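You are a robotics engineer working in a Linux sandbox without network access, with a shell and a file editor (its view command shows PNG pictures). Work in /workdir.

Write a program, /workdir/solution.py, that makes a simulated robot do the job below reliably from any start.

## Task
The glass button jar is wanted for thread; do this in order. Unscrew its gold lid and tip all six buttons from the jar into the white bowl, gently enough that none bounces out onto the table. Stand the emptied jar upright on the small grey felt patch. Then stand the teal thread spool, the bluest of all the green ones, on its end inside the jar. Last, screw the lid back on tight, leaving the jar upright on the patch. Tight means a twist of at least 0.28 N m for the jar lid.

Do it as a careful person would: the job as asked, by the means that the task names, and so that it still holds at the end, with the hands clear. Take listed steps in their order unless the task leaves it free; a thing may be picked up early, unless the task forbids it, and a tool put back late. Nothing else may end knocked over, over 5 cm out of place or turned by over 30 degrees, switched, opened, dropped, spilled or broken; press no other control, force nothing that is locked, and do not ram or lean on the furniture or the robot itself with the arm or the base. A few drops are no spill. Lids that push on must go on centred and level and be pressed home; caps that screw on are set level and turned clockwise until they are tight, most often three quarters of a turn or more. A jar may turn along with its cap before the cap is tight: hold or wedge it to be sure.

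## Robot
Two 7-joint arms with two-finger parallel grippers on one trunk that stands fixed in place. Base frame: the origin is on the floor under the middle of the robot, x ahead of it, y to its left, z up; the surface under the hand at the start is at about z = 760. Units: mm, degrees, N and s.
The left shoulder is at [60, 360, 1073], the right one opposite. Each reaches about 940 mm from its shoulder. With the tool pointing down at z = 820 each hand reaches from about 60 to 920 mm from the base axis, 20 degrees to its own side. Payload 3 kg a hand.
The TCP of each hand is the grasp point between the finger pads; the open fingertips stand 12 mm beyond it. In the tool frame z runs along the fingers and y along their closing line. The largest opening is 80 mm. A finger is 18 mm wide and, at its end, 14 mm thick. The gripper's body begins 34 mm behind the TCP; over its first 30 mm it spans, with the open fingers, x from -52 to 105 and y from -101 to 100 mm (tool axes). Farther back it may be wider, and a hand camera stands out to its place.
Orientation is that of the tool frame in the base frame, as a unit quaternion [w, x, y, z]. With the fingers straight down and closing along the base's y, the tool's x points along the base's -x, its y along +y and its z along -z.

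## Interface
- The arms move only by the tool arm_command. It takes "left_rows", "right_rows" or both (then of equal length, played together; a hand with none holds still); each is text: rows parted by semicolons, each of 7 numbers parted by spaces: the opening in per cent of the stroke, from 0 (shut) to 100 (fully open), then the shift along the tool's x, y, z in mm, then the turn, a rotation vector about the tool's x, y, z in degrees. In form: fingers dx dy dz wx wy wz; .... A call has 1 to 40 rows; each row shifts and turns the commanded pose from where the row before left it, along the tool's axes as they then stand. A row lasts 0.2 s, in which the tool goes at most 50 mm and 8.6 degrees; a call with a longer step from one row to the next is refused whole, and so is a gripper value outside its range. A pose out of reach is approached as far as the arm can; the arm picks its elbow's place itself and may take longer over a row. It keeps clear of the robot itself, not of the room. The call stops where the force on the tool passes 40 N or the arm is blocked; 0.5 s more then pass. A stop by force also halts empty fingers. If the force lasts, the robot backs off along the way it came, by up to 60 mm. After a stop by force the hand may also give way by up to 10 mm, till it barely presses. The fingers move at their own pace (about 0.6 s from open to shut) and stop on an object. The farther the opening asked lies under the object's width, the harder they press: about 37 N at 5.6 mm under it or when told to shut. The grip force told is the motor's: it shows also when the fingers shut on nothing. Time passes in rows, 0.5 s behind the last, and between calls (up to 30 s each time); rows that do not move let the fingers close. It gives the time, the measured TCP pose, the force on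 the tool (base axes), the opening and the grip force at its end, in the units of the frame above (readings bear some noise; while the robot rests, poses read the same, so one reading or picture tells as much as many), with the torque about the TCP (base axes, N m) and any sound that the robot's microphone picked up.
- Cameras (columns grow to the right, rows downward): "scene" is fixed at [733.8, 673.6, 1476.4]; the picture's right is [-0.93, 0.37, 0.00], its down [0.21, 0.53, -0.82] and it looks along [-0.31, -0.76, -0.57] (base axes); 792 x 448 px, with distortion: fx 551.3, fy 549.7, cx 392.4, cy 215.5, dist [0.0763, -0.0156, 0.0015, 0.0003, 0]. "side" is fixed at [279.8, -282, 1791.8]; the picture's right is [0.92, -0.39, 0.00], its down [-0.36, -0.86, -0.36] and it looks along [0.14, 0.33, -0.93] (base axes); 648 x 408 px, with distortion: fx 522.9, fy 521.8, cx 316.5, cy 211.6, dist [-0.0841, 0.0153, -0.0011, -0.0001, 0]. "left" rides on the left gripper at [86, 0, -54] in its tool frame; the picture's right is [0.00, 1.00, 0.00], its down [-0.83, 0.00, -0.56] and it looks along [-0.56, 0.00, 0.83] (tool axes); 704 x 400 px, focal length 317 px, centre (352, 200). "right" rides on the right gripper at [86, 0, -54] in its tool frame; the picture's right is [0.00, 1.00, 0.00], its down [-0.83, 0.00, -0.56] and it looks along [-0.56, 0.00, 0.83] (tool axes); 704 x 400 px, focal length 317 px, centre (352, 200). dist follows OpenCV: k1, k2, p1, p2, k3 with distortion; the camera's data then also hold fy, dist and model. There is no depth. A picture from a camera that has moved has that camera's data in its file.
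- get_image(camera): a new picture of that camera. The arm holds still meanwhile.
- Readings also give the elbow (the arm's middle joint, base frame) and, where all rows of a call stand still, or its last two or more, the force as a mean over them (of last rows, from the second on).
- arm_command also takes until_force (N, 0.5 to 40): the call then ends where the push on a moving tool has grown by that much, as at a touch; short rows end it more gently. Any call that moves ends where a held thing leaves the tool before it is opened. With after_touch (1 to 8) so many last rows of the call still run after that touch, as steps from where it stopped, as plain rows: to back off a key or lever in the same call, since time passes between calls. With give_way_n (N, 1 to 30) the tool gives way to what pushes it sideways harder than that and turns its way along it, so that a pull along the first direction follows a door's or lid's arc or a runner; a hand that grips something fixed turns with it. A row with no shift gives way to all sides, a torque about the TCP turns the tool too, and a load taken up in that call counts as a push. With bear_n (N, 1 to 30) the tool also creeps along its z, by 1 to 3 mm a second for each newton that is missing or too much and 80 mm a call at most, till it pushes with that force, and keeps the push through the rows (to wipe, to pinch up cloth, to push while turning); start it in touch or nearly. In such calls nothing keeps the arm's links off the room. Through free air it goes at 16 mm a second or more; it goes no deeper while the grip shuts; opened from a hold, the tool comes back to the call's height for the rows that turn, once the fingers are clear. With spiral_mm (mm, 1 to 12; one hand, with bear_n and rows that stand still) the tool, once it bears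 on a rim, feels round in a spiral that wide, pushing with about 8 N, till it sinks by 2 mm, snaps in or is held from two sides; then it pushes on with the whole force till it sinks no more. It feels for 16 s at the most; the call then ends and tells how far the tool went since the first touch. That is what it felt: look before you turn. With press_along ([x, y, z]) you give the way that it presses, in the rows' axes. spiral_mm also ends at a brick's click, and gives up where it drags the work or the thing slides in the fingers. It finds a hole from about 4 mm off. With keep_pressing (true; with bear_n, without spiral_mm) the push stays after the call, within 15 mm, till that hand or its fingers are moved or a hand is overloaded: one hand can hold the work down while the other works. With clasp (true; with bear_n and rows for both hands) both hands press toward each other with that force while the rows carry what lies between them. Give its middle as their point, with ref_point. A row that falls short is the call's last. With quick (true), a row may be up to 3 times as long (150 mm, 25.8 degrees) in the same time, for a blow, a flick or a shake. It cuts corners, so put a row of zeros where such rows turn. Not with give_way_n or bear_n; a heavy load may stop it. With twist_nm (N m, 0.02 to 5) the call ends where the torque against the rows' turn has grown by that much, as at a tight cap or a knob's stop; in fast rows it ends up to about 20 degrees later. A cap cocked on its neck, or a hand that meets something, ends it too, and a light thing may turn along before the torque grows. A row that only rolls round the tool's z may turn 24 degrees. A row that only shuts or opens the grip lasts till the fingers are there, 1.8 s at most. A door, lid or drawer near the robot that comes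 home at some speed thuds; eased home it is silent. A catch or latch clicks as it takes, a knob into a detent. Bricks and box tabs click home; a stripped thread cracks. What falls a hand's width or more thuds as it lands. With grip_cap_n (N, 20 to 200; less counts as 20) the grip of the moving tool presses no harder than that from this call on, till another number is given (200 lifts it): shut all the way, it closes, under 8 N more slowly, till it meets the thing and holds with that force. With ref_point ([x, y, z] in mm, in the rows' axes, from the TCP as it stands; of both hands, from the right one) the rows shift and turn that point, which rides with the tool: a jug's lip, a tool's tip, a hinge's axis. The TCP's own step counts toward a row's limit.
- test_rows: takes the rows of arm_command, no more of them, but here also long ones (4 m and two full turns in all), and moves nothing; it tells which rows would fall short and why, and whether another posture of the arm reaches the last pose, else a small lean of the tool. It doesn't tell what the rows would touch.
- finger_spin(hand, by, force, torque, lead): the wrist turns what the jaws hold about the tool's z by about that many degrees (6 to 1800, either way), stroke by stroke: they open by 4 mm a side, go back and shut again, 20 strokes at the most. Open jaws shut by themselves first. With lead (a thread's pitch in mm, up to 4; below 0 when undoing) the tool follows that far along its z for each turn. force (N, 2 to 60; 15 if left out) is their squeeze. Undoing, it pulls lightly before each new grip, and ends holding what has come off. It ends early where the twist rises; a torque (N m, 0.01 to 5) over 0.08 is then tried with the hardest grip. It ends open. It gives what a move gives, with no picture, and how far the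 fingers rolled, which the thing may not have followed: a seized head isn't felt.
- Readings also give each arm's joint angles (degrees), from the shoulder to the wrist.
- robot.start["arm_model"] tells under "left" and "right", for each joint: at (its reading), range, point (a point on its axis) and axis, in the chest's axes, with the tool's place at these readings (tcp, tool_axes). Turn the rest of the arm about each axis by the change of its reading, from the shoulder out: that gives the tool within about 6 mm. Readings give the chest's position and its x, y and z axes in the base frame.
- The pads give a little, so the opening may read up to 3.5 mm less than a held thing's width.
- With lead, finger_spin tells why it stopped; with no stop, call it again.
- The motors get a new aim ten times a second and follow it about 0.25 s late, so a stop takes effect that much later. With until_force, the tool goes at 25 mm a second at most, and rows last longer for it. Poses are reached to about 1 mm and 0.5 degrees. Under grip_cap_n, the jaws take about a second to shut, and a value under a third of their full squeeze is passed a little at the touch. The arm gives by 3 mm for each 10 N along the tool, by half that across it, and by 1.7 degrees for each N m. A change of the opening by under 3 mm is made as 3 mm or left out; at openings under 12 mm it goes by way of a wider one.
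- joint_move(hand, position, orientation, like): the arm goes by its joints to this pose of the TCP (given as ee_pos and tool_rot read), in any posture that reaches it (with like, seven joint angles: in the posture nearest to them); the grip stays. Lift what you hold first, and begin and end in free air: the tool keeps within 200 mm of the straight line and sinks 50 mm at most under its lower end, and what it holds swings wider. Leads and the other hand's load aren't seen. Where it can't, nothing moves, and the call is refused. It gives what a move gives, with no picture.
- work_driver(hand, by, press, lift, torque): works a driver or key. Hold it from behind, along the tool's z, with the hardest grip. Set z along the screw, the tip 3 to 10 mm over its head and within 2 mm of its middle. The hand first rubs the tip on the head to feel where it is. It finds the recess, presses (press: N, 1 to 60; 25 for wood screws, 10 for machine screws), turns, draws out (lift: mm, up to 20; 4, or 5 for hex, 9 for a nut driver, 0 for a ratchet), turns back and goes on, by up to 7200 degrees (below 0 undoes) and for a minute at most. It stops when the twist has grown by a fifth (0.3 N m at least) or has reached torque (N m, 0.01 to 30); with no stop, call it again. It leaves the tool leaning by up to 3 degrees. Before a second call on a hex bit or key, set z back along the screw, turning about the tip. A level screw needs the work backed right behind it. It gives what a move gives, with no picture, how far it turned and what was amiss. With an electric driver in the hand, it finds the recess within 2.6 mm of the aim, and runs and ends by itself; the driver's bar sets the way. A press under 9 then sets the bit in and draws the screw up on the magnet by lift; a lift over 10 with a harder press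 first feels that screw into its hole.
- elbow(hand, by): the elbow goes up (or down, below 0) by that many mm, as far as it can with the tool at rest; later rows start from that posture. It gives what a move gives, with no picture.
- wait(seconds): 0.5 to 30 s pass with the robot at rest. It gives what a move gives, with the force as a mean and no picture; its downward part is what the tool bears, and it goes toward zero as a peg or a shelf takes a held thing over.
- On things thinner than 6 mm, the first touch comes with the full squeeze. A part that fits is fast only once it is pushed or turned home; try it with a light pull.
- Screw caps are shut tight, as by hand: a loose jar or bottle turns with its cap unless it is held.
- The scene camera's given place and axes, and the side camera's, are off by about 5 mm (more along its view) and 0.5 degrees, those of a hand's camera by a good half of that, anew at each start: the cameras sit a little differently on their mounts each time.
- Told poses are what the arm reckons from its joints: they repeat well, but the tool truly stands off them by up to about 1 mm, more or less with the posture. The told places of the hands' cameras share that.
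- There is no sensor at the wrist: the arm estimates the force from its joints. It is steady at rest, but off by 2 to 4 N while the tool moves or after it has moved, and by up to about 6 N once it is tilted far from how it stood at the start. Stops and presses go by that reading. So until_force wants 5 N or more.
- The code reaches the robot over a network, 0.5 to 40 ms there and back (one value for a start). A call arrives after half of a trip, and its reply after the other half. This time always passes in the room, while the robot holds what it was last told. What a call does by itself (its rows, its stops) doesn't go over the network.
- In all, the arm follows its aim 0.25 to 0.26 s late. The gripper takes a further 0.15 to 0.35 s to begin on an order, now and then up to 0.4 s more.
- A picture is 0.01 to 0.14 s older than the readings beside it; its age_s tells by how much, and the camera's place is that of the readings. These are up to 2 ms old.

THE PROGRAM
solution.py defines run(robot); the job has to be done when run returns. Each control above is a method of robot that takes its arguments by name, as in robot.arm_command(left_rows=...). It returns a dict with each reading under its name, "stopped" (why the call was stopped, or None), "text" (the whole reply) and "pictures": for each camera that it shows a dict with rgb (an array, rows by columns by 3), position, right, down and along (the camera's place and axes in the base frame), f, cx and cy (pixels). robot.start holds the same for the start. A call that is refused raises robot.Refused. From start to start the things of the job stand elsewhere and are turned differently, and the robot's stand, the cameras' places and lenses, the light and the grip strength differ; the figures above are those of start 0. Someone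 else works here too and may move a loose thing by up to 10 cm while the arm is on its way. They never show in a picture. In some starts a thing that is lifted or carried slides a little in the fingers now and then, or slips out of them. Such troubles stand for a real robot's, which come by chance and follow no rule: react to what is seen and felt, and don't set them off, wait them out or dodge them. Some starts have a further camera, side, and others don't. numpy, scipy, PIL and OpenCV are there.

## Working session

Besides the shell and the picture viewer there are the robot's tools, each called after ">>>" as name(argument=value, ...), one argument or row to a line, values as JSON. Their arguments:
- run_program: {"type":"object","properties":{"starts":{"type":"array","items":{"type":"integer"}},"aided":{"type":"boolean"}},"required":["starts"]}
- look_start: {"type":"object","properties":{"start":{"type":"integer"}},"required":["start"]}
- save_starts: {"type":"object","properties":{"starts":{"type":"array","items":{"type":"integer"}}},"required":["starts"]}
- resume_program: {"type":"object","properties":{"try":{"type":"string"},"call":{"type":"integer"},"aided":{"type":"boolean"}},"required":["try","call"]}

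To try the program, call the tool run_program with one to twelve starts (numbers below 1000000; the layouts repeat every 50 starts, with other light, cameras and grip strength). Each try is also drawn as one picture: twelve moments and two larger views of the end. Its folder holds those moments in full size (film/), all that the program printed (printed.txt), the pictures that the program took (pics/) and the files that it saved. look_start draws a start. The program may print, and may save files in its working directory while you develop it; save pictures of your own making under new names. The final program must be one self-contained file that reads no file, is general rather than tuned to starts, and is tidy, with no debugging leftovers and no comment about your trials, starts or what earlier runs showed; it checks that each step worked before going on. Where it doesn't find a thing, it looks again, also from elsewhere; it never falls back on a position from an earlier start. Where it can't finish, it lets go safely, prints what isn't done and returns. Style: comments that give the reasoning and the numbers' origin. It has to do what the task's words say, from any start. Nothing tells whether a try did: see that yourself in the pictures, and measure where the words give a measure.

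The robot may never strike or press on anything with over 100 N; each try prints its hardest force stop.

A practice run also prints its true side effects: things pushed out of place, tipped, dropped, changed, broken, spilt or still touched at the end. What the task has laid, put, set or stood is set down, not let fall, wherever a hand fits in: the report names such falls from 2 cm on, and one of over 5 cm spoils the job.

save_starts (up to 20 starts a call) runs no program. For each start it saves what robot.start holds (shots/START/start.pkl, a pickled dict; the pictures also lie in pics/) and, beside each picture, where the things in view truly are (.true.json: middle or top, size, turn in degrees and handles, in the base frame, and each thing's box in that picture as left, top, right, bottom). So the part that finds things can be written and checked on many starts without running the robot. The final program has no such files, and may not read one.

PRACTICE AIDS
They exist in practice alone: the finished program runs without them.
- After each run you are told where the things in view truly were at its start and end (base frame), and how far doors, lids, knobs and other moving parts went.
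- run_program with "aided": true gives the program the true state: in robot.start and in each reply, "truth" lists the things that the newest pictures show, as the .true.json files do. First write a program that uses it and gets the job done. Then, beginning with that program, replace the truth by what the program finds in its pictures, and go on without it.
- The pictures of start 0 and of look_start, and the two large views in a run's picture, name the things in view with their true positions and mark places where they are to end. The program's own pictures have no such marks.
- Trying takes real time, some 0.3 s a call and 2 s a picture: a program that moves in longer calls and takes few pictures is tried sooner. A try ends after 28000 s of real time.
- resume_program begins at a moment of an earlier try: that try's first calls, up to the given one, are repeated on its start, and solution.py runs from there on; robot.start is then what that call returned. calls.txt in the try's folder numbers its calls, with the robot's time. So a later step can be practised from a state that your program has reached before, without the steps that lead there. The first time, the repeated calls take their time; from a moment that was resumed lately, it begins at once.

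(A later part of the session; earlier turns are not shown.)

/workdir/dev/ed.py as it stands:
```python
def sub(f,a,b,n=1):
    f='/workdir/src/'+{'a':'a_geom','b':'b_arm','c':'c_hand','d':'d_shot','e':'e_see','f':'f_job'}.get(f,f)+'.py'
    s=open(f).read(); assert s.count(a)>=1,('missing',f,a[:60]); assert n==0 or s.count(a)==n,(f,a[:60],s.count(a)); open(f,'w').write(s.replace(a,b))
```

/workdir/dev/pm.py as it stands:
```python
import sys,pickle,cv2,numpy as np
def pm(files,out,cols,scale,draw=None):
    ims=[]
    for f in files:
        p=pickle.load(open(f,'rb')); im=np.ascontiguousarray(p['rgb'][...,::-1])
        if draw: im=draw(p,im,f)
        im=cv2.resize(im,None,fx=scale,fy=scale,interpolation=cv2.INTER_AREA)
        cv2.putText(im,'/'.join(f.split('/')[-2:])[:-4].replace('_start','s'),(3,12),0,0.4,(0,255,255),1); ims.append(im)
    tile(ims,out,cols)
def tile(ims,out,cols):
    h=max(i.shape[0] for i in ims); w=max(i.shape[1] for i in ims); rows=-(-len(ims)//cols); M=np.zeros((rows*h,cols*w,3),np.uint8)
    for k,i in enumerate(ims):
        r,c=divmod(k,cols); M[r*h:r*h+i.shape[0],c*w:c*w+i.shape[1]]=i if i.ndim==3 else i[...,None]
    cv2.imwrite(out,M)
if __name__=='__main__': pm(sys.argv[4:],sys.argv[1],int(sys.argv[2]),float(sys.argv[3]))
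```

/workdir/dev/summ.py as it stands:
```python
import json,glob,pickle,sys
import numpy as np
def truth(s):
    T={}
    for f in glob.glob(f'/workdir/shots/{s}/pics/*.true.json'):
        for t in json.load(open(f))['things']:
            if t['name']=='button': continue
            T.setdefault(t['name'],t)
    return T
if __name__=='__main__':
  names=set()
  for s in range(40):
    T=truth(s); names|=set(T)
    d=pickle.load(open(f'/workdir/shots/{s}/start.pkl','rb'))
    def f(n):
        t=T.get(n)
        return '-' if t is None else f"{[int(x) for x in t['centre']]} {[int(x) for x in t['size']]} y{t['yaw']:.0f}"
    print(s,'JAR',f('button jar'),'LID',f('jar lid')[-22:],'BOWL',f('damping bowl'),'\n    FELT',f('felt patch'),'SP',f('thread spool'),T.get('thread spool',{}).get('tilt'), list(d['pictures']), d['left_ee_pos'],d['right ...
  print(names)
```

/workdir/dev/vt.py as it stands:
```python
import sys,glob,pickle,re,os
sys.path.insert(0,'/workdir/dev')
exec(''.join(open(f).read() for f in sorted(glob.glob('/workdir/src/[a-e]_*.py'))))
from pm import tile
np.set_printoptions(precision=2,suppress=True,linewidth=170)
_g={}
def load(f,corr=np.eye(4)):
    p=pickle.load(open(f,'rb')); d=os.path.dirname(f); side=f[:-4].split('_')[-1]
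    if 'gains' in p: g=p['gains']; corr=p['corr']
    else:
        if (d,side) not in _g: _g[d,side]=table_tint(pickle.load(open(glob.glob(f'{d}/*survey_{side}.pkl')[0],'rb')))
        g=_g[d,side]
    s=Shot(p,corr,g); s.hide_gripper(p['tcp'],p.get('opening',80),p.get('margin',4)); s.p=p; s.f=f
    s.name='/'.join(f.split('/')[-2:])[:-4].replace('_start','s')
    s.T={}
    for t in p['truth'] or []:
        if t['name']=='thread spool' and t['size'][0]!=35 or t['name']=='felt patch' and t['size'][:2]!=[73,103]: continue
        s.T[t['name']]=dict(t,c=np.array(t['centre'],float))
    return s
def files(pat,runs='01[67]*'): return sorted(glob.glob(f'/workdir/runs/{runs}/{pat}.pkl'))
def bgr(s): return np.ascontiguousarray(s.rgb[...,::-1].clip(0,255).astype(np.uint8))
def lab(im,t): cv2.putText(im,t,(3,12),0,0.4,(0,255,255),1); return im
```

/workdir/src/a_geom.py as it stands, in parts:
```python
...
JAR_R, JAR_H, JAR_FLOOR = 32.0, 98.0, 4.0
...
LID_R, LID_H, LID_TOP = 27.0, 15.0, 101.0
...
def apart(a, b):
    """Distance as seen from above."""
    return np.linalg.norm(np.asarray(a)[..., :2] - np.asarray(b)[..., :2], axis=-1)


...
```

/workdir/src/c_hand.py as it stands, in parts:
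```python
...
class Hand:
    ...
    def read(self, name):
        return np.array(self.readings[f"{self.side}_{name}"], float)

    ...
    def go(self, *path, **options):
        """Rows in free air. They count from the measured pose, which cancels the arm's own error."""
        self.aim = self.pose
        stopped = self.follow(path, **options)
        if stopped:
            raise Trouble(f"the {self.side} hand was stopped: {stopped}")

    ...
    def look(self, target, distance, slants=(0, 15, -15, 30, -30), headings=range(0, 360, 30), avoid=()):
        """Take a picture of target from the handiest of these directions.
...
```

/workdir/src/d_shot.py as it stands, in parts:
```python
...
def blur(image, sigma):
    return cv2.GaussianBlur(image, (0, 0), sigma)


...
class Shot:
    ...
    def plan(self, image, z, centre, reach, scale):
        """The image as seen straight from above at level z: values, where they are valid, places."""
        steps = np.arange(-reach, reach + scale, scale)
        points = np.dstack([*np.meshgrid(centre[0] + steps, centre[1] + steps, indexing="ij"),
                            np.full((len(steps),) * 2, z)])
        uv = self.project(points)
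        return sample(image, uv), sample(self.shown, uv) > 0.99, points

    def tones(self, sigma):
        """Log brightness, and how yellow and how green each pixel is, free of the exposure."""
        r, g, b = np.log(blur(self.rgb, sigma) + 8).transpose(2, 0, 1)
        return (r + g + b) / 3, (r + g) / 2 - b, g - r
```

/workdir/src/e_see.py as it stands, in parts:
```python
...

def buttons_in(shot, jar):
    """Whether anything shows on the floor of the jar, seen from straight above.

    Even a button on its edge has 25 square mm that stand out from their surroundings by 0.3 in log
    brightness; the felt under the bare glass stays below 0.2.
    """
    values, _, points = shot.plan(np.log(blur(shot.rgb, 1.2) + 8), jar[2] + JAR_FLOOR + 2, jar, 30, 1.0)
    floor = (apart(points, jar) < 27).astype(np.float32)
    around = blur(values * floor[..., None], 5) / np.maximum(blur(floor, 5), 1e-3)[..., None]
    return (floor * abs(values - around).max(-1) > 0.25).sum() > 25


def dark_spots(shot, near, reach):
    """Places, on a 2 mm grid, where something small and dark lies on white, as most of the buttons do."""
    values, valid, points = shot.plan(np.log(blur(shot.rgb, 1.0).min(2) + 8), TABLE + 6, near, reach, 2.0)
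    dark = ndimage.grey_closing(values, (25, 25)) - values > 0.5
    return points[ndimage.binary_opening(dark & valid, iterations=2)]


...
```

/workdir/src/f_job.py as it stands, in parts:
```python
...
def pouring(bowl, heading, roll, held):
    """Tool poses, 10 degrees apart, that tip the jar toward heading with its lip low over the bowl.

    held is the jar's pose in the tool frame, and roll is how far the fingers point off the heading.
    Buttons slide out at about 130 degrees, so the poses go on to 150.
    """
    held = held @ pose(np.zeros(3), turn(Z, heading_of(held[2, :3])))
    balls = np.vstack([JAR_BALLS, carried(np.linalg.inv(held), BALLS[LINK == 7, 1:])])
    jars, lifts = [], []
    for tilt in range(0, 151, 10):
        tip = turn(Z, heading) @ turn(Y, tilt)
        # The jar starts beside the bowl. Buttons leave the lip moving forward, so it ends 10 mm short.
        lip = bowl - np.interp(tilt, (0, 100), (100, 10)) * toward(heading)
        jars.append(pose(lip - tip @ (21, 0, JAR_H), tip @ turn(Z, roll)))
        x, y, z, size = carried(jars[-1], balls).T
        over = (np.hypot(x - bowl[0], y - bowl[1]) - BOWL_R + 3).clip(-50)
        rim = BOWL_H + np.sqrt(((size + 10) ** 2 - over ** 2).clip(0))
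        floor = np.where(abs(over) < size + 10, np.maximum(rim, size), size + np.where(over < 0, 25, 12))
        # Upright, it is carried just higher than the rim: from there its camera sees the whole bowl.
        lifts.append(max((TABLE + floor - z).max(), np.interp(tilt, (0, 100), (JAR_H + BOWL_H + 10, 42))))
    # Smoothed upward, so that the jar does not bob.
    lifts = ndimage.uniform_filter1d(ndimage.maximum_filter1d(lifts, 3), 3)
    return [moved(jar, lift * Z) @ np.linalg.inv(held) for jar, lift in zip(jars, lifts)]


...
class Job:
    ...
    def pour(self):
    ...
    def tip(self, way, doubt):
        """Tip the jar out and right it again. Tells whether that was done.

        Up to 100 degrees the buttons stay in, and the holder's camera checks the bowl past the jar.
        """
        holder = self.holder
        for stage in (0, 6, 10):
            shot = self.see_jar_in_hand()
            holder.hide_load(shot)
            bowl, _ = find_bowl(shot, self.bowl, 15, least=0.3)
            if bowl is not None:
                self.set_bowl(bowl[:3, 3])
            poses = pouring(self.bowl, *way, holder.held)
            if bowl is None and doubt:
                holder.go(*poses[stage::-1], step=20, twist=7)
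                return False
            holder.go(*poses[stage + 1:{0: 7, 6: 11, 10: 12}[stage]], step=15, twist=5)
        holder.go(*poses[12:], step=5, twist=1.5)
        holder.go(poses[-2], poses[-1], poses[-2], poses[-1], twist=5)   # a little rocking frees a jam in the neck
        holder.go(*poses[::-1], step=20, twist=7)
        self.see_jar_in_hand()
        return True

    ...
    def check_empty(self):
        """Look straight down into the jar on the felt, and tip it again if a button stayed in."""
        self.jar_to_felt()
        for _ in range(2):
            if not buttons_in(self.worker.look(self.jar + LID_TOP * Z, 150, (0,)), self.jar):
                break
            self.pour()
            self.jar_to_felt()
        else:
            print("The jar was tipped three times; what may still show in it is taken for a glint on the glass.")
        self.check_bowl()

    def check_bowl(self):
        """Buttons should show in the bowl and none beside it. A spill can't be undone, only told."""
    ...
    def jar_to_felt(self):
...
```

View /tmp/a.png

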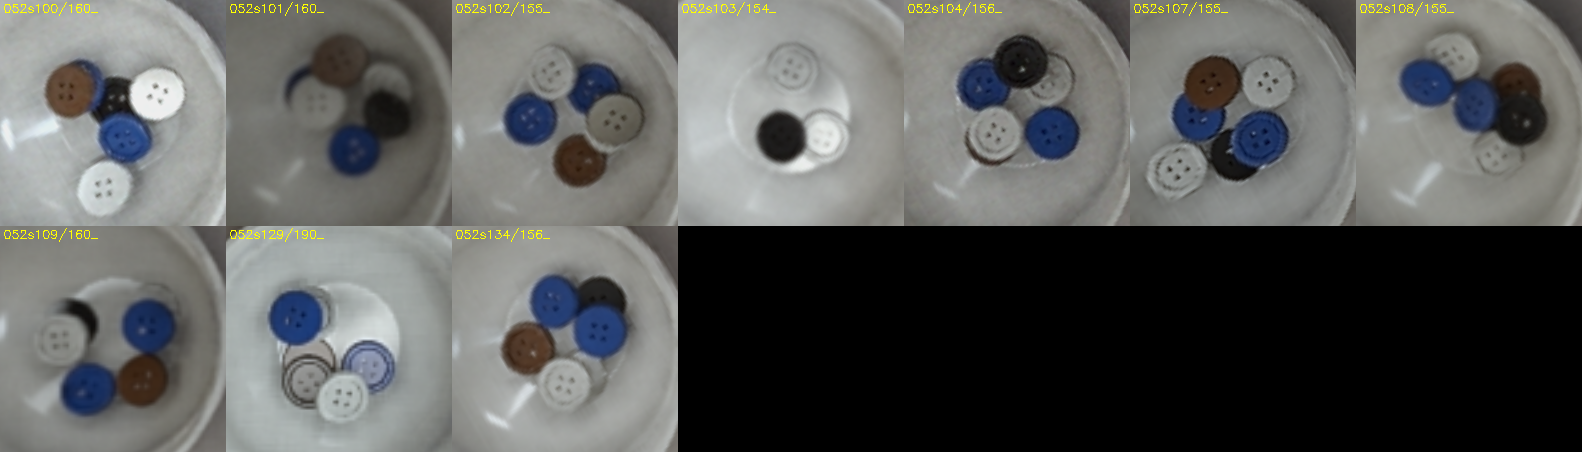

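```bash
cd /workdir && cat > dev/b_empty.py <<'E'
exec(open('dev/vt.py').read())
def marks(shot, jar, R=27.5, sig=(5,1.0), hp=4, pre=0.7):
    values, _, points = shot.plan(np.dstack(shot.tones(pre)), jar[2] + JAR_FLOOR + 11, jar, 32, 0.5)
    floor = (apart(points, jar) < R).astype(np.float32)[..., None]
    for _ in range(2):
        values = floor * (values - blur(values * floor, hp*2) / np.maximum(blur(floor, hp*2), 1e-3)[..., None])
    u, v = np.meshgrid(*[np.arange(-10, 10.1, 0.5)] * 2, indexing='ij')
    best = np.zeros(values.shape, np.float32)
    for a in np.radians(range(0, 180, 15)):
        al, ac = u*np.cos(a)+v*np.sin(a), v*np.cos(a)-u*np.sin(a)
        k = np.exp(-al**2/2/sig[0]**2 - ac**2/2/sig[1]**2).astype(np.float32); k /= k.sum()
        best = np.maximum(best, abs(cv2.filter2D(values, -1, k)))
    return best, points
if __name__=='__main__':
  fs=sorted(glob.glob('runs/*/*check_empty_*.pkl'))+sorted(glob.glob('runs/05[45]*/*_x_left.pkl'))
  S=[load(f) for f in fs]
  np.set_printoptions(precision=3)
  for kw in (dict(),dict(R=28.5),dict(hp=3),dict(hp=3,R=28.5),dict(hp=2.2,R=28.5),dict(hp=6,R=28.5)):
    E=[];B=[];N=[]
    for s in S:
        j=s.T['button jar']['c'].copy(); j[2]=763
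        b,pts=marks(s,j,**kw)
        bs=[t for t in s.p['truth'] if t['name']=='button' and apart(np.array(t['centre']),j)<35]
        if not bs: E.append(b.max((0,1))); N.append(s.name[:12])
        for t in bs: B.append((s.name[:12],t['tilt'],b[apart(pts,np.array(t['centre']))<(5 if 60<t['tilt']<120 else 12)].max(0)))
    E=np.array(E); print(kw,len(E),'empty: median',np.median(E,0),'p90',np.percentile(E,90,axis=0),'max',E.max(0),N[E[:,0].argmax()])
    for x in B:
        if not kw or (x[0].startswith('055') and 60<x[1]<120): print('   ',*x)
E
python3 dev/b_empty.py
```

```text
{} 78 empty: median [0.038 0.007 0.015] p90 [0.059 0.011 0.017] max [0.08  0.014 0.022] 039s4/152_ch
    045s56/251_c 89 [0.195 0.022 0.014]
    052s103/152_ 90 [0.067 0.076 0.068]
    052s103/152_ 90 [0.064 0.127 0.048]
    052s103/152_ 90 [0.114 0.173 0.063]
    054s66/160_x 90 [0.078 0.119 0.098]
    054s66/160_x 89 [0.079 0.107 0.046]
    054s66/160_x 84 [0.077 0.107 0.046]
    054s66/162_x 90 [0.092 0.114 0.098]
    054s66/162_x 89 [0.058 0.119 0.052]
    054s66/162_x 84 [0.054 0.119 0.052]
    054s66/166_x 90 [0.131 0.124 0.091]
    054s66/166_x 89 [0.123 0.146 0.079]
    054s66/166_x 84 [0.123 0.146 0.079]
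    055s101/157_ 0 [0.235 0.049 0.026]
    055s101/157_ 12 [0.182 0.073 0.049]
    055s101/157_ 90 [0.112 0.017 0.02 ]
    055s101/159_ 0 [0.256 0.062 0.042]
    055s101/159_ 12 [0.176 0.07  0.057]
    055s101/159_ 90 [0.119 0.025 0.024]
    055s101/162_ 0 [0.258 0.042 0.03 ]
    055s101/162_ 12 [0.158 0.08  0.053]
    055s101/162_ 90 [0.086 0.015 0.015]
{'R': 28.5} 78 empty: median [0.039 0.008 0.015] p90 [0.058 0.011 0.017] max [0.155 0.014 0.022] 049s54/153_c
    055s101/157_ 90 [0.111 0.019 0.02 ]
    055s101/159_ 90 [0.118 0.028 0.025]
    055s101/162_ 90 [0.088 0.017 0.02 ]
{'hp': 3} 78 empty: median [0.026 0.006 0.011] p90 [0.038 0.008 0.012] max [0.053 0.011 0.018] 039s4/152_ch
    055s101/157_ 90 [0.067 0.014 0.015]
    055s101/159_ 90 [0.079 0.02  0.018]
    055s101/162_ 90 [0.059 0.012 0.012]
{'hp': 3, 'R': 28.5} 78 empty: median [0.027 0.006 0.01 ] p90 [0.04  0.009 0.012] max [0.126 0.011 0.018] 049s54/153_c
    055s101/157_ 90 [0.061 0.015 0.014]
    055s101/159_ 90 [0.077 0.021 0.019]
    055s101/162_ 90 [0.071 0.014 0.016]
{'hp': 2.2, 'R': 28.5} 78 empty: median [0.016 0.004 0.007] p90 [0.025 0.006 0.008] max [0.093 0.008 0.012] 049s54/153_c
    055s101/157_ 90 [0.037 0.01  0.01 ]
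    055s101/159_ 90 [0.051 0.014 0.013]
    055s101/162_ 90 [0.053 0.01  0.01 ]
{'hp': 6, 'R': 28.5} 78 empty: median [0.066 0.011 0.021] p90 [0.103 0.017 0.025] max [0.187 0.023 0.028] 049s54/153_c
    055s101/157_ 90 [0.226 0.021 0.028]
    055s101/159_ 90 [0.235 0.034 0.032]
    055s101/162_ 90 [0.185 0.02  0.025]
```

```bash
cd /workdir && cat > dev/b_empty.py <<'E'
exec(open('dev/vt.py').read())
def marks(shot, jar, R=27.5, hp=10, passes=1, sm=1.0, area=20):
    light, yellow, _ = shot.tones(0.7)
    values, _, points = shot.plan(np.dstack([light, yellow]), jar[2] + JAR_FLOOR + 11, jar, 32, 0.5)
    floor = (apart(points, jar) < R).astype(np.float32)[..., None]
    for _ in range(passes):
        values = floor * (values - blur(values * floor, hp*2) / np.maximum(blur(floor, hp*2), 1e-3)[..., None])
    return abs(blur(values, sm*2)), points
top=lambda v,n:np.sort(v.reshape(-1,2),0)[-n]
if __name__=='__main__':
  fs=sorted(glob.glob('runs/*/*check_empty_*.pkl'))+sorted(glob.glob('runs/05[45]*/*_x_left.pkl'))
  S=[load(f) for f in fs]
  np.set_printoptions(precision=3)
  for kw in (dict(),dict(hp=6),dict(hp=8),dict(hp=14),dict(hp=12,passes=2),dict(hp=16,passes=2),dict(hp=12,passes=2,sm=.5),dict(hp=16,passes=3)):
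    E=[];B=[];N=[]
    for s in S:
        j=s.T['button jar']['c'].copy(); j[2]=763
        b,pts=marks(s,j,**kw)
        bs=[t for t in s.p['truth'] if t['name']=='button' and apart(np.array(t['centre']),j)<35]
        if not bs: E.append(top(b,60)); N.append(s.name[:12])
        for t in bs: B.append((s.name[:12],t['tilt'],top(b[apart(pts,np.array(t['centre']))<(9 if 60<t['tilt']<120 else 12)],60)))
    E=np.array(E); print(kw,len(E),'empty: median',np.median(E,0),'p90',np.percentile(E,90,axis=0),'max',E.max(0),N[E[:,0].argmax()])
    for x in B:
        if not kw or (x[0].startswith('055') and 60<x[1]<120): print('   ',*x)
E
python3 dev/b_empty.py
```

```text
{} 78 empty: median [0.144 0.023] p90 [0.224 0.032] max [0.265 0.047] 039s20/153_c
    045s56/251_c 89 [0.415 0.063]
    052s103/152_ 90 [0.141 0.162]
    052s103/152_ 90 [0.143 0.313]
    052s103/152_ 90 [0.159 0.318]
    054s66/160_x 90 [0.163 0.248]
    054s66/160_x 89 [0.227 0.351]
    054s66/160_x 84 [0.193 0.346]
    054s66/162_x 90 [0.223 0.252]
    054s66/162_x 89 [0.228 0.37 ]
    054s66/162_x 84 [0.201 0.37 ]
    054s66/166_x 90 [0.219 0.276]
    054s66/166_x 89 [0.259 0.429]
    054s66/166_x 84 [0.246 0.429]
    055s101/157_ 0 [0.588 0.081]
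    055s101/157_ 12 [0.42  0.327]
    055s101/157_ 90 [0.564 0.028]
    055s101/159_ 0 [0.572 0.123]
    055s101/159_ 12 [0.384 0.32 ]
    055s101/159_ 90 [0.579 0.04 ]
    055s101/162_ 0 [0.551 0.095]
    055s101/162_ 12 [0.419 0.392]
    055s101/162_ 90 [0.53  0.026]
{'hp': 6} 78 empty: median [0.102 0.018] p90 [0.158 0.025] max [0.181 0.035] 039s4/152_ch
    055s101/157_ 90 [0.445 0.025]
    055s101/159_ 90 [0.444 0.034]
    055s101/162_ 90 [0.424 0.025]
{'hp': 8} 78 empty: median [0.127 0.021] p90 [0.196 0.03 ] max [0.225 0.042] 039s20/153_c
    055s101/157_ 90 [0.52  0.027]
    055s101/159_ 90 [0.526 0.037]
    055s101/162_ 90 [0.494 0.026]
{'hp': 14} 78 empty: median [0.176 0.026] p90 [0.265 0.035] max [0.322 0.054] 039s20/153_c
    055s101/157_ 90 [0.593 0.03 ]
    055s101/159_ 90 [0.615 0.043]
    055s101/162_ 90 [0.547 0.025]
{'hp': 12, 'passes': 2} 78 empty: median [0.139 0.021] p90 [0.213 0.031] max [0.251 0.045] 039s20/153_c
    055s101/157_ 90 [0.566 0.032]
    055s101/159_ 90 [0.575 0.047]
    055s101/162_ 90 [0.53  0.033]
{'hp': 16, 'passes': 2} 78 empty: median [0.16  0.024] p90 [0.251 0.034] max [0.309 0.052] 039s20/153_c
    055s101/157_ 90 [0.591 0.032]
    055s101/159_ 90 [0.612 0.05 ]
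    055s101/162_ 90 [0.543 0.035]
{'hp': 12, 'passes': 2, 'sm': 0.5} 78 empty: median [0.15  0.027] p90 [0.227 0.037] max [0.261 0.053] 039s20/153_c
    055s101/157_ 90 [0.6   0.037]
    055s101/159_ 90 [0.607 0.053]
    055s101/162_ 90 [0.562 0.04 ]
{'hp': 16, 'passes': 3} 78 empty: median [0.149 0.022] p90 [0.235 0.033] max [0.287 0.05 ] 039s20/153_c
    055s101/157_ 90 [0.582 0.037]
    055s101/159_ 90 [0.598 0.055]
    055s101/162_ 90 [0.533 0.039]
```

```bash
cd /workdir && cat > dev/b_empty.py <<'E'
exec(open('dev/vt.py').read())
def marks(shot, jar, others=(), R=27.5, hp=10, passes=1, sm=1.0, area=20):
    light, yellow, _ = shot.tones(0.7)
    values, _, points = shot.plan(np.dstack([light, yellow]), jar[2] + JAR_FLOOR + 11, jar, 32, 0.5)
    floor = (apart(points, jar) < R).astype(np.float32)[..., None]
    for o in others: floor[apart(points,np.array(o))<14]=0
    for _ in range(passes):
        values = floor * (values - blur(values * floor, hp*2) / np.maximum(blur(floor, hp*2), 1e-3)[..., None])
    return abs(blur(values, sm*2)), points
if __name__=='__main__':
  fs=sorted(glob.glob('runs/*/*check_empty_*.pkl'))+sorted(glob.glob('runs/05[45]*/*_x_left.pkl'))
  S=[load(f) for f in fs]
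  np.set_printoptions(precision=3)
  for kw,n in [(k,n) for k in (dict(hp=3,sm=.7),dict(hp=4,sm=.7),dict(hp=6,sm=.7),dict(hp=5,passes=2,sm=.7),dict(hp=8,passes=2,sm=.7),dict(hp=8,passes=3,sm=.7)) for n in (60,)]:
    top=lambda v:np.sort(v.reshape(-1,2),0)[-n]
    E=[];B=[];N=[]
    for s in S:
        j=s.T['button jar']['c'].copy(); j[2]=763
        bs=[t for t in s.p['truth'] if t['name']=='button' and apart(np.array(t['centre']),j)<35]
        b,pts=marks(s,j,[t['centre'] for t in bs if t['tilt']<30],**kw)
        if not bs: E.append(top(b)); N.append(s.name[:12])
        for t in bs:
          if t['tilt']>30: B.append((s.name[:12],t['tilt'],top(b[apart(pts,np.array(t['centre']))<(10 if 60<t['tilt']<120 else 12)])))
    E=np.array(E); print(kw,len(E),'empty: median',np.median(E,0),'p90',np.percentile(E,90,axis=0),'max',E.max(0),N[E[:,0].argmax()])
    print('   black',[round(float(x[2][0]),3) for x in B if x[0].startswith('055')],'white',B[0][2],'coloured min',min(x[2][1] for x in B[1:] if x[0][:3]!='055'))
E
python3 dev/b_empty.py
```

```text
{'hp': 3, 'sm': 0.7} 78 empty: median [0.066 0.014] p90 [0.089 0.023] max [0.105 0.03 ] 039s4/152_ch
   black [0.147, 0.161, 0.128] white [0.267 0.03 ] coloured min 0.10048179
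{'hp': 4, 'sm': 0.7} 78 empty: median [0.081 0.017] p90 [0.118 0.025] max [0.138 0.032] 039s4/152_ch
   black [0.174, 0.184, 0.155] white [0.336 0.038] coloured min 0.12014739
{'hp': 6, 'sm': 0.7} 78 empty: median [0.109 0.021] p90 [0.165 0.029] max [0.194 0.039] 039s4/152_ch
   black [0.213, 0.224, 0.189] white [0.424 0.05 ] coloured min 0.14777061
{'hp': 5, 'passes': 2, 'sm': 0.7} 78 empty: median [0.076 0.016] p90 [0.105 0.024] max [0.123 0.032] 039s4/152_ch
   black [0.169, 0.177, 0.143] white [0.316 0.034] coloured min 0.11714
{'hp': 8, 'passes': 2, 'sm': 0.7} 78 empty: median [0.109 0.021] p90 [0.162 0.028] max [0.192 0.039] 039s4/152_ch
   black [0.208, 0.226, 0.172] white [0.419 0.047] coloured min 0.1479484
{'hp': 8, 'passes': 3, 'sm': 0.7} 78 empty: median [0.097 0.019] p90 [0.14  0.027] max [0.169 0.034] 039s4/152_ch
   black [0.19, 0.206, 0.159] white [0.382 0.042] coloured min 0.13692543
```

```bash
cd /workdir && cat dev/ed.py && cat > /tmp/e.py <<'E'
exec(open('dev/ed.py').read())
s=open('src/e_see.py').read(); a=s.index('def buttons_in'); b=s.index('def dark_spots')
s=s[:a]+'''def buttons_in(shot, jar):
    """Whether anything shows on the floor of the jar, seen from straight above.

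    Buttons that slid back mostly stand on edge along the wall, so the level of their middles counts.
    Even so, 15 square mm of each stand out: by 0.13 in log brightness if it is black or white, else
    by 0.1 in yellowness. The felt under the bare glass stays below 0.11 and 0.03.
    """
    values, _, points = shot.plan(np.dstack(shot.tones(0.7)[:2]), jar[2] + JAR_FLOOR + 11, jar, 32, 0.5)
    floor = (apart(points, jar) < 27.5).astype(np.float32)[..., None]
    around = blur(values * floor, 6) / np.maximum(blur(floor, 6), 1e-3)[..., None]
    marked = abs(blur(floor * (values - around), 1.4)) > (0.115, 0.06)
    return marked.sum((0, 1)).max() * 0.5 ** 2 > 15


'''+s[b:]
open('src/e_see.py','w').write(s)
sub('f','''    Buttons slide out at about 130 degrees, so the poses go on to 150.
''','''    Buttons slide from about 110 degrees on, but the shoulder, 33 degrees flatter than the wall, can
    hold them up to 155; so the poses go on to 170.
''')
sub('f','range(0, 151, 10)','range(0, 171, 10)')
sub('f','''        holder.go(poses[-2], poses[-1], poses[-2], poses[-1], twist=5)   # a little rocking frees a jam in the neck
''','''        holder.go(*poses[:-5:-1], *poses[-3:], twist=5)   # rocking back and forth frees a jam in the neck
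''')
E
python3 /tmp/e.py; cat > /tmp/t.py <<'E'
exec(open('dev/vt.py').read())
fs=sorted(glob.glob('runs/*/*check_empty_*.pkl'))+sorted(glob.glob('runs/05[45]*/*_x_left.pkl'))
rng=np.random.default_rng(0)
for f in fs:
    s=load(f); j=s.T['button jar']['c'].copy(); j[2]=763
    bs=[t for t in s.p['truth'] if t['name']=='button' and apart(np.array(t['centre']),j)<35]
    r=[bool(buttons_in(s,j+np.append(rng.normal(0,.8,2),0))) for _ in range(6)]
    if bs or any(r): print(s.name,len(bs),sum(r))
E
python3 /tmp/t.py; python3 dev/fake.py $(seq 0 39) | cut -c1-200
```

```text
def sub(f,a,b,n=1):
    f='/workdir/src/'+{'a':'a_geom','b':'b_arm','c':'c_hand','d':'d_shot','e':'e_see','f':'f_job'}.get(f,f)+'.py'
    s=open(f).read(); assert s.count(a)>=1,('missing',f,a[:60]); assert n==0 or s.count(a)==n,(f,a[:60],s.count(a)); open(f,'w').write(s.replace(a,b))
033s31/156_check_empty_left 0 1
045s56/251_check_empty_left 1 6
049s54/153_check_empty_left 0 2
052s103/152_check_empty_left 3 6
054s66/160_x_left 3 6
054s66/162_x_left 3 6
054s66/166_x_left 3 6
055s101/157_x_left 3 6
055s101/159_x_left 3 6
055s101/162_x_left 3 6
0: t 448 cpu 6 calls 320 felt [-0. -0.] tilt 170 fall 56 turn 9 | Done.
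1: t 484 cpu 6 calls 352 felt [-0.  0.] tilt 170 fall 57 turn 10 | Done.
2: t 440 cpu 7 calls 320 felt [0. 0.] tilt 170 fall 56 turn 9 | Done.
3: t 480 cpu 6 calls 347 felt [-0. -0.] tilt 170 fall 57 turn 9 | Done.
4: t 421 cpu 6 calls 306 felt [-0. -0.] tilt 170 fall 57 turn 9 | Done.
5: t 491 cpu 6 calls 352 felt [-0. -0.] tilt 170 fall 57 turn 9 | Done.
6: t 414 cpu 5 calls 306 felt [ 0. -0.] tilt 170 fall 56 turn 9 | Done.
7: t 483 cpu 6 calls 344 felt [ 0. -0.] tilt 170 fall 56 turn 9 | Done.
8: t 434 cpu 6 calls 315 felt [ 0. -0.] tilt 170 fall 55 turn 9 | Done.
9: t 492 cpu 6 calls 352 felt [0. 0.] tilt 170 fall 56 turn 9 | Done.
10: t 433 cpu 5 calls 316 felt [-0. -0.] tilt 170 fall 56 turn 9 | Done.
11: t 505 cpu 6 calls 355 felt [-0. -0.] tilt 170 fall 55 turn 9 | Done.
12: t 443 cpu 5 calls 316 felt [ 0. -0.] tilt 170 fall 56 turn 9 | Done.
13: t 488 cpu 6 calls 347 felt [ 0. -0.] tilt 170 fall 57 turn 9 | Done.
14: t 423 cpu 6 calls 310 felt [-0. -0.] tilt 170 fall 56 turn 9 | Done.
15: t 492 cpu 7 calls 355 felt [-0. -0.] tilt 170 fall 56 turn 9 | Done.
16: t 458 cpu 8 calls 341 felt [0. 0.] tilt 170 fall 55 turn 9 | Done.
17: t 499 cpu 6 calls 358 felt [ 0. -0.] tilt 170 fall 57 turn 9 | Done.
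18: t 426 cpu 5 calls 313 felt [0. 0.] tilt 170 fall 57 turn 9 | Done.
19: t 495 cpu 6 calls 351 felt [-0. -0.] tilt 170 fall 55 turn 9 | Done.
20: t 426 cpu 5 calls 314 felt [0. 0.] tilt 170 fall 56 turn 9 | Done.
21: t 492 cpu 6 calls 363 felt [-0. -0.] tilt 170 fall 56 turn 9 | Done.
22: t 419 cpu 6 calls 308 felt [ 0. -0.] tilt 170 fall 56 turn 9 | Done.
23: t 484 cpu 6 calls 350 felt [-0. -0.] tilt 170 fall 57 turn 9 | Done.
24: t 438 cpu 7 calls 317 felt [0. 0.] tilt 170 fall 57 turn 9 | Done.
25: t 477 cpu 6 calls 345 felt [0. 0.] tilt 170 fall 56 turn 9 | Done.
26: t 428 cpu 6 calls 313 felt [-0.  0.] tilt 170 fall 57 turn 9 | Done.
27: t 502 cpu 7 calls 359 felt [-0.  0.] tilt 170 fall 56 turn 9 | Done.
28: t 423 cpu 6 calls 313 felt [-0. -0.] tilt 170 fall 57 turn 9 | Done.
29: t 512 cpu 8 calls 368 felt [0. 0.] tilt 170 fall 57 turn 9 | Done.
30: t 449 cpu 6 calls 328 felt [-0.  0.] tilt 170 fall 56 turn 9 | While standing the spool in the jar: the left arm fell short / Done.
31: t 600 cpu 9 calls 421 felt [-0.  0.] tilt 170 fall 56 turn 9 | Done.
32: t 426 cpu 8 calls 313 felt [-14.  -0.] tilt 170 fall 57 turn 9 | Done.
33: t 476 cpu 7 calls 345 felt [0. 0.] tilt 170 fall 56 turn 9 | Done.
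34: t 448 cpu 6 calls 322 felt [ 0. -0.] tilt 170 fall 57 turn 9 | Done.
35: t 504 cpu 7 calls 358 felt [-0. -0.] tilt 170 fall 56 turn 9 | Done.
36: t 425 cpu 7 calls 312 felt [ 0. -0.] tilt 170 fall 56 turn 9 | Done.
37: t 492 cpu 7 calls 351 felt [0. 0.] tilt 170 fall 56 turn 9 | Done.
38: t 426 cpu 7 calls 313 felt [0. 0.] tilt 170 fall 57 turn 9 | Done.
39: t 565 cpu 9 calls 408 felt [-0. -0.] tilt 170 fall 56 turn 9 | Done.
```

```bash
cd /workdir && cat > /tmp/e.py <<'E'
exec(open('dev/ed.py').read())
sub('f','''        self.jar_to_felt()
        for _ in range(2):
            if not buttons_in(self.worker.look(self.jar + LID_TOP * Z, 150, (0,)), self.jar):
                break
            self.pour()
            self.jar_to_felt()
        else:
            print("The jar was tipped three times; what may still show in it is taken for a glint on the glass.")
        self.check_bowl()
''','''        for again in range(3):
            if again:
                self.pour()
            self.jar_to_felt()
            if not buttons_in(self.worker.look(self.jar + LID_TOP * Z, 150, (0,)), self.jar):
                break
        else:
            self.flaws.append("something still showed in the jar after it was tipped three times")
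        self.check_bowl()
''')
E
python3 /tmp/e.py; python3 dev/fake.py $(seq 40 139) | grep -v "| Done.$" | cut -c1-300; ./mk d
```

```text
70: t 450 cpu 6 calls 328 felt [-0.  0.] tilt 170 fall 57 turn 9 | While standing the spool in the jar: the left arm fell short / Done.
81: t 530 cpu 6 calls 393 felt [14.  0.] tilt 170 fall 56 turn 9 | While standing the spool in the jar: no room to rock the jar / Done.
2351 solution.py
```

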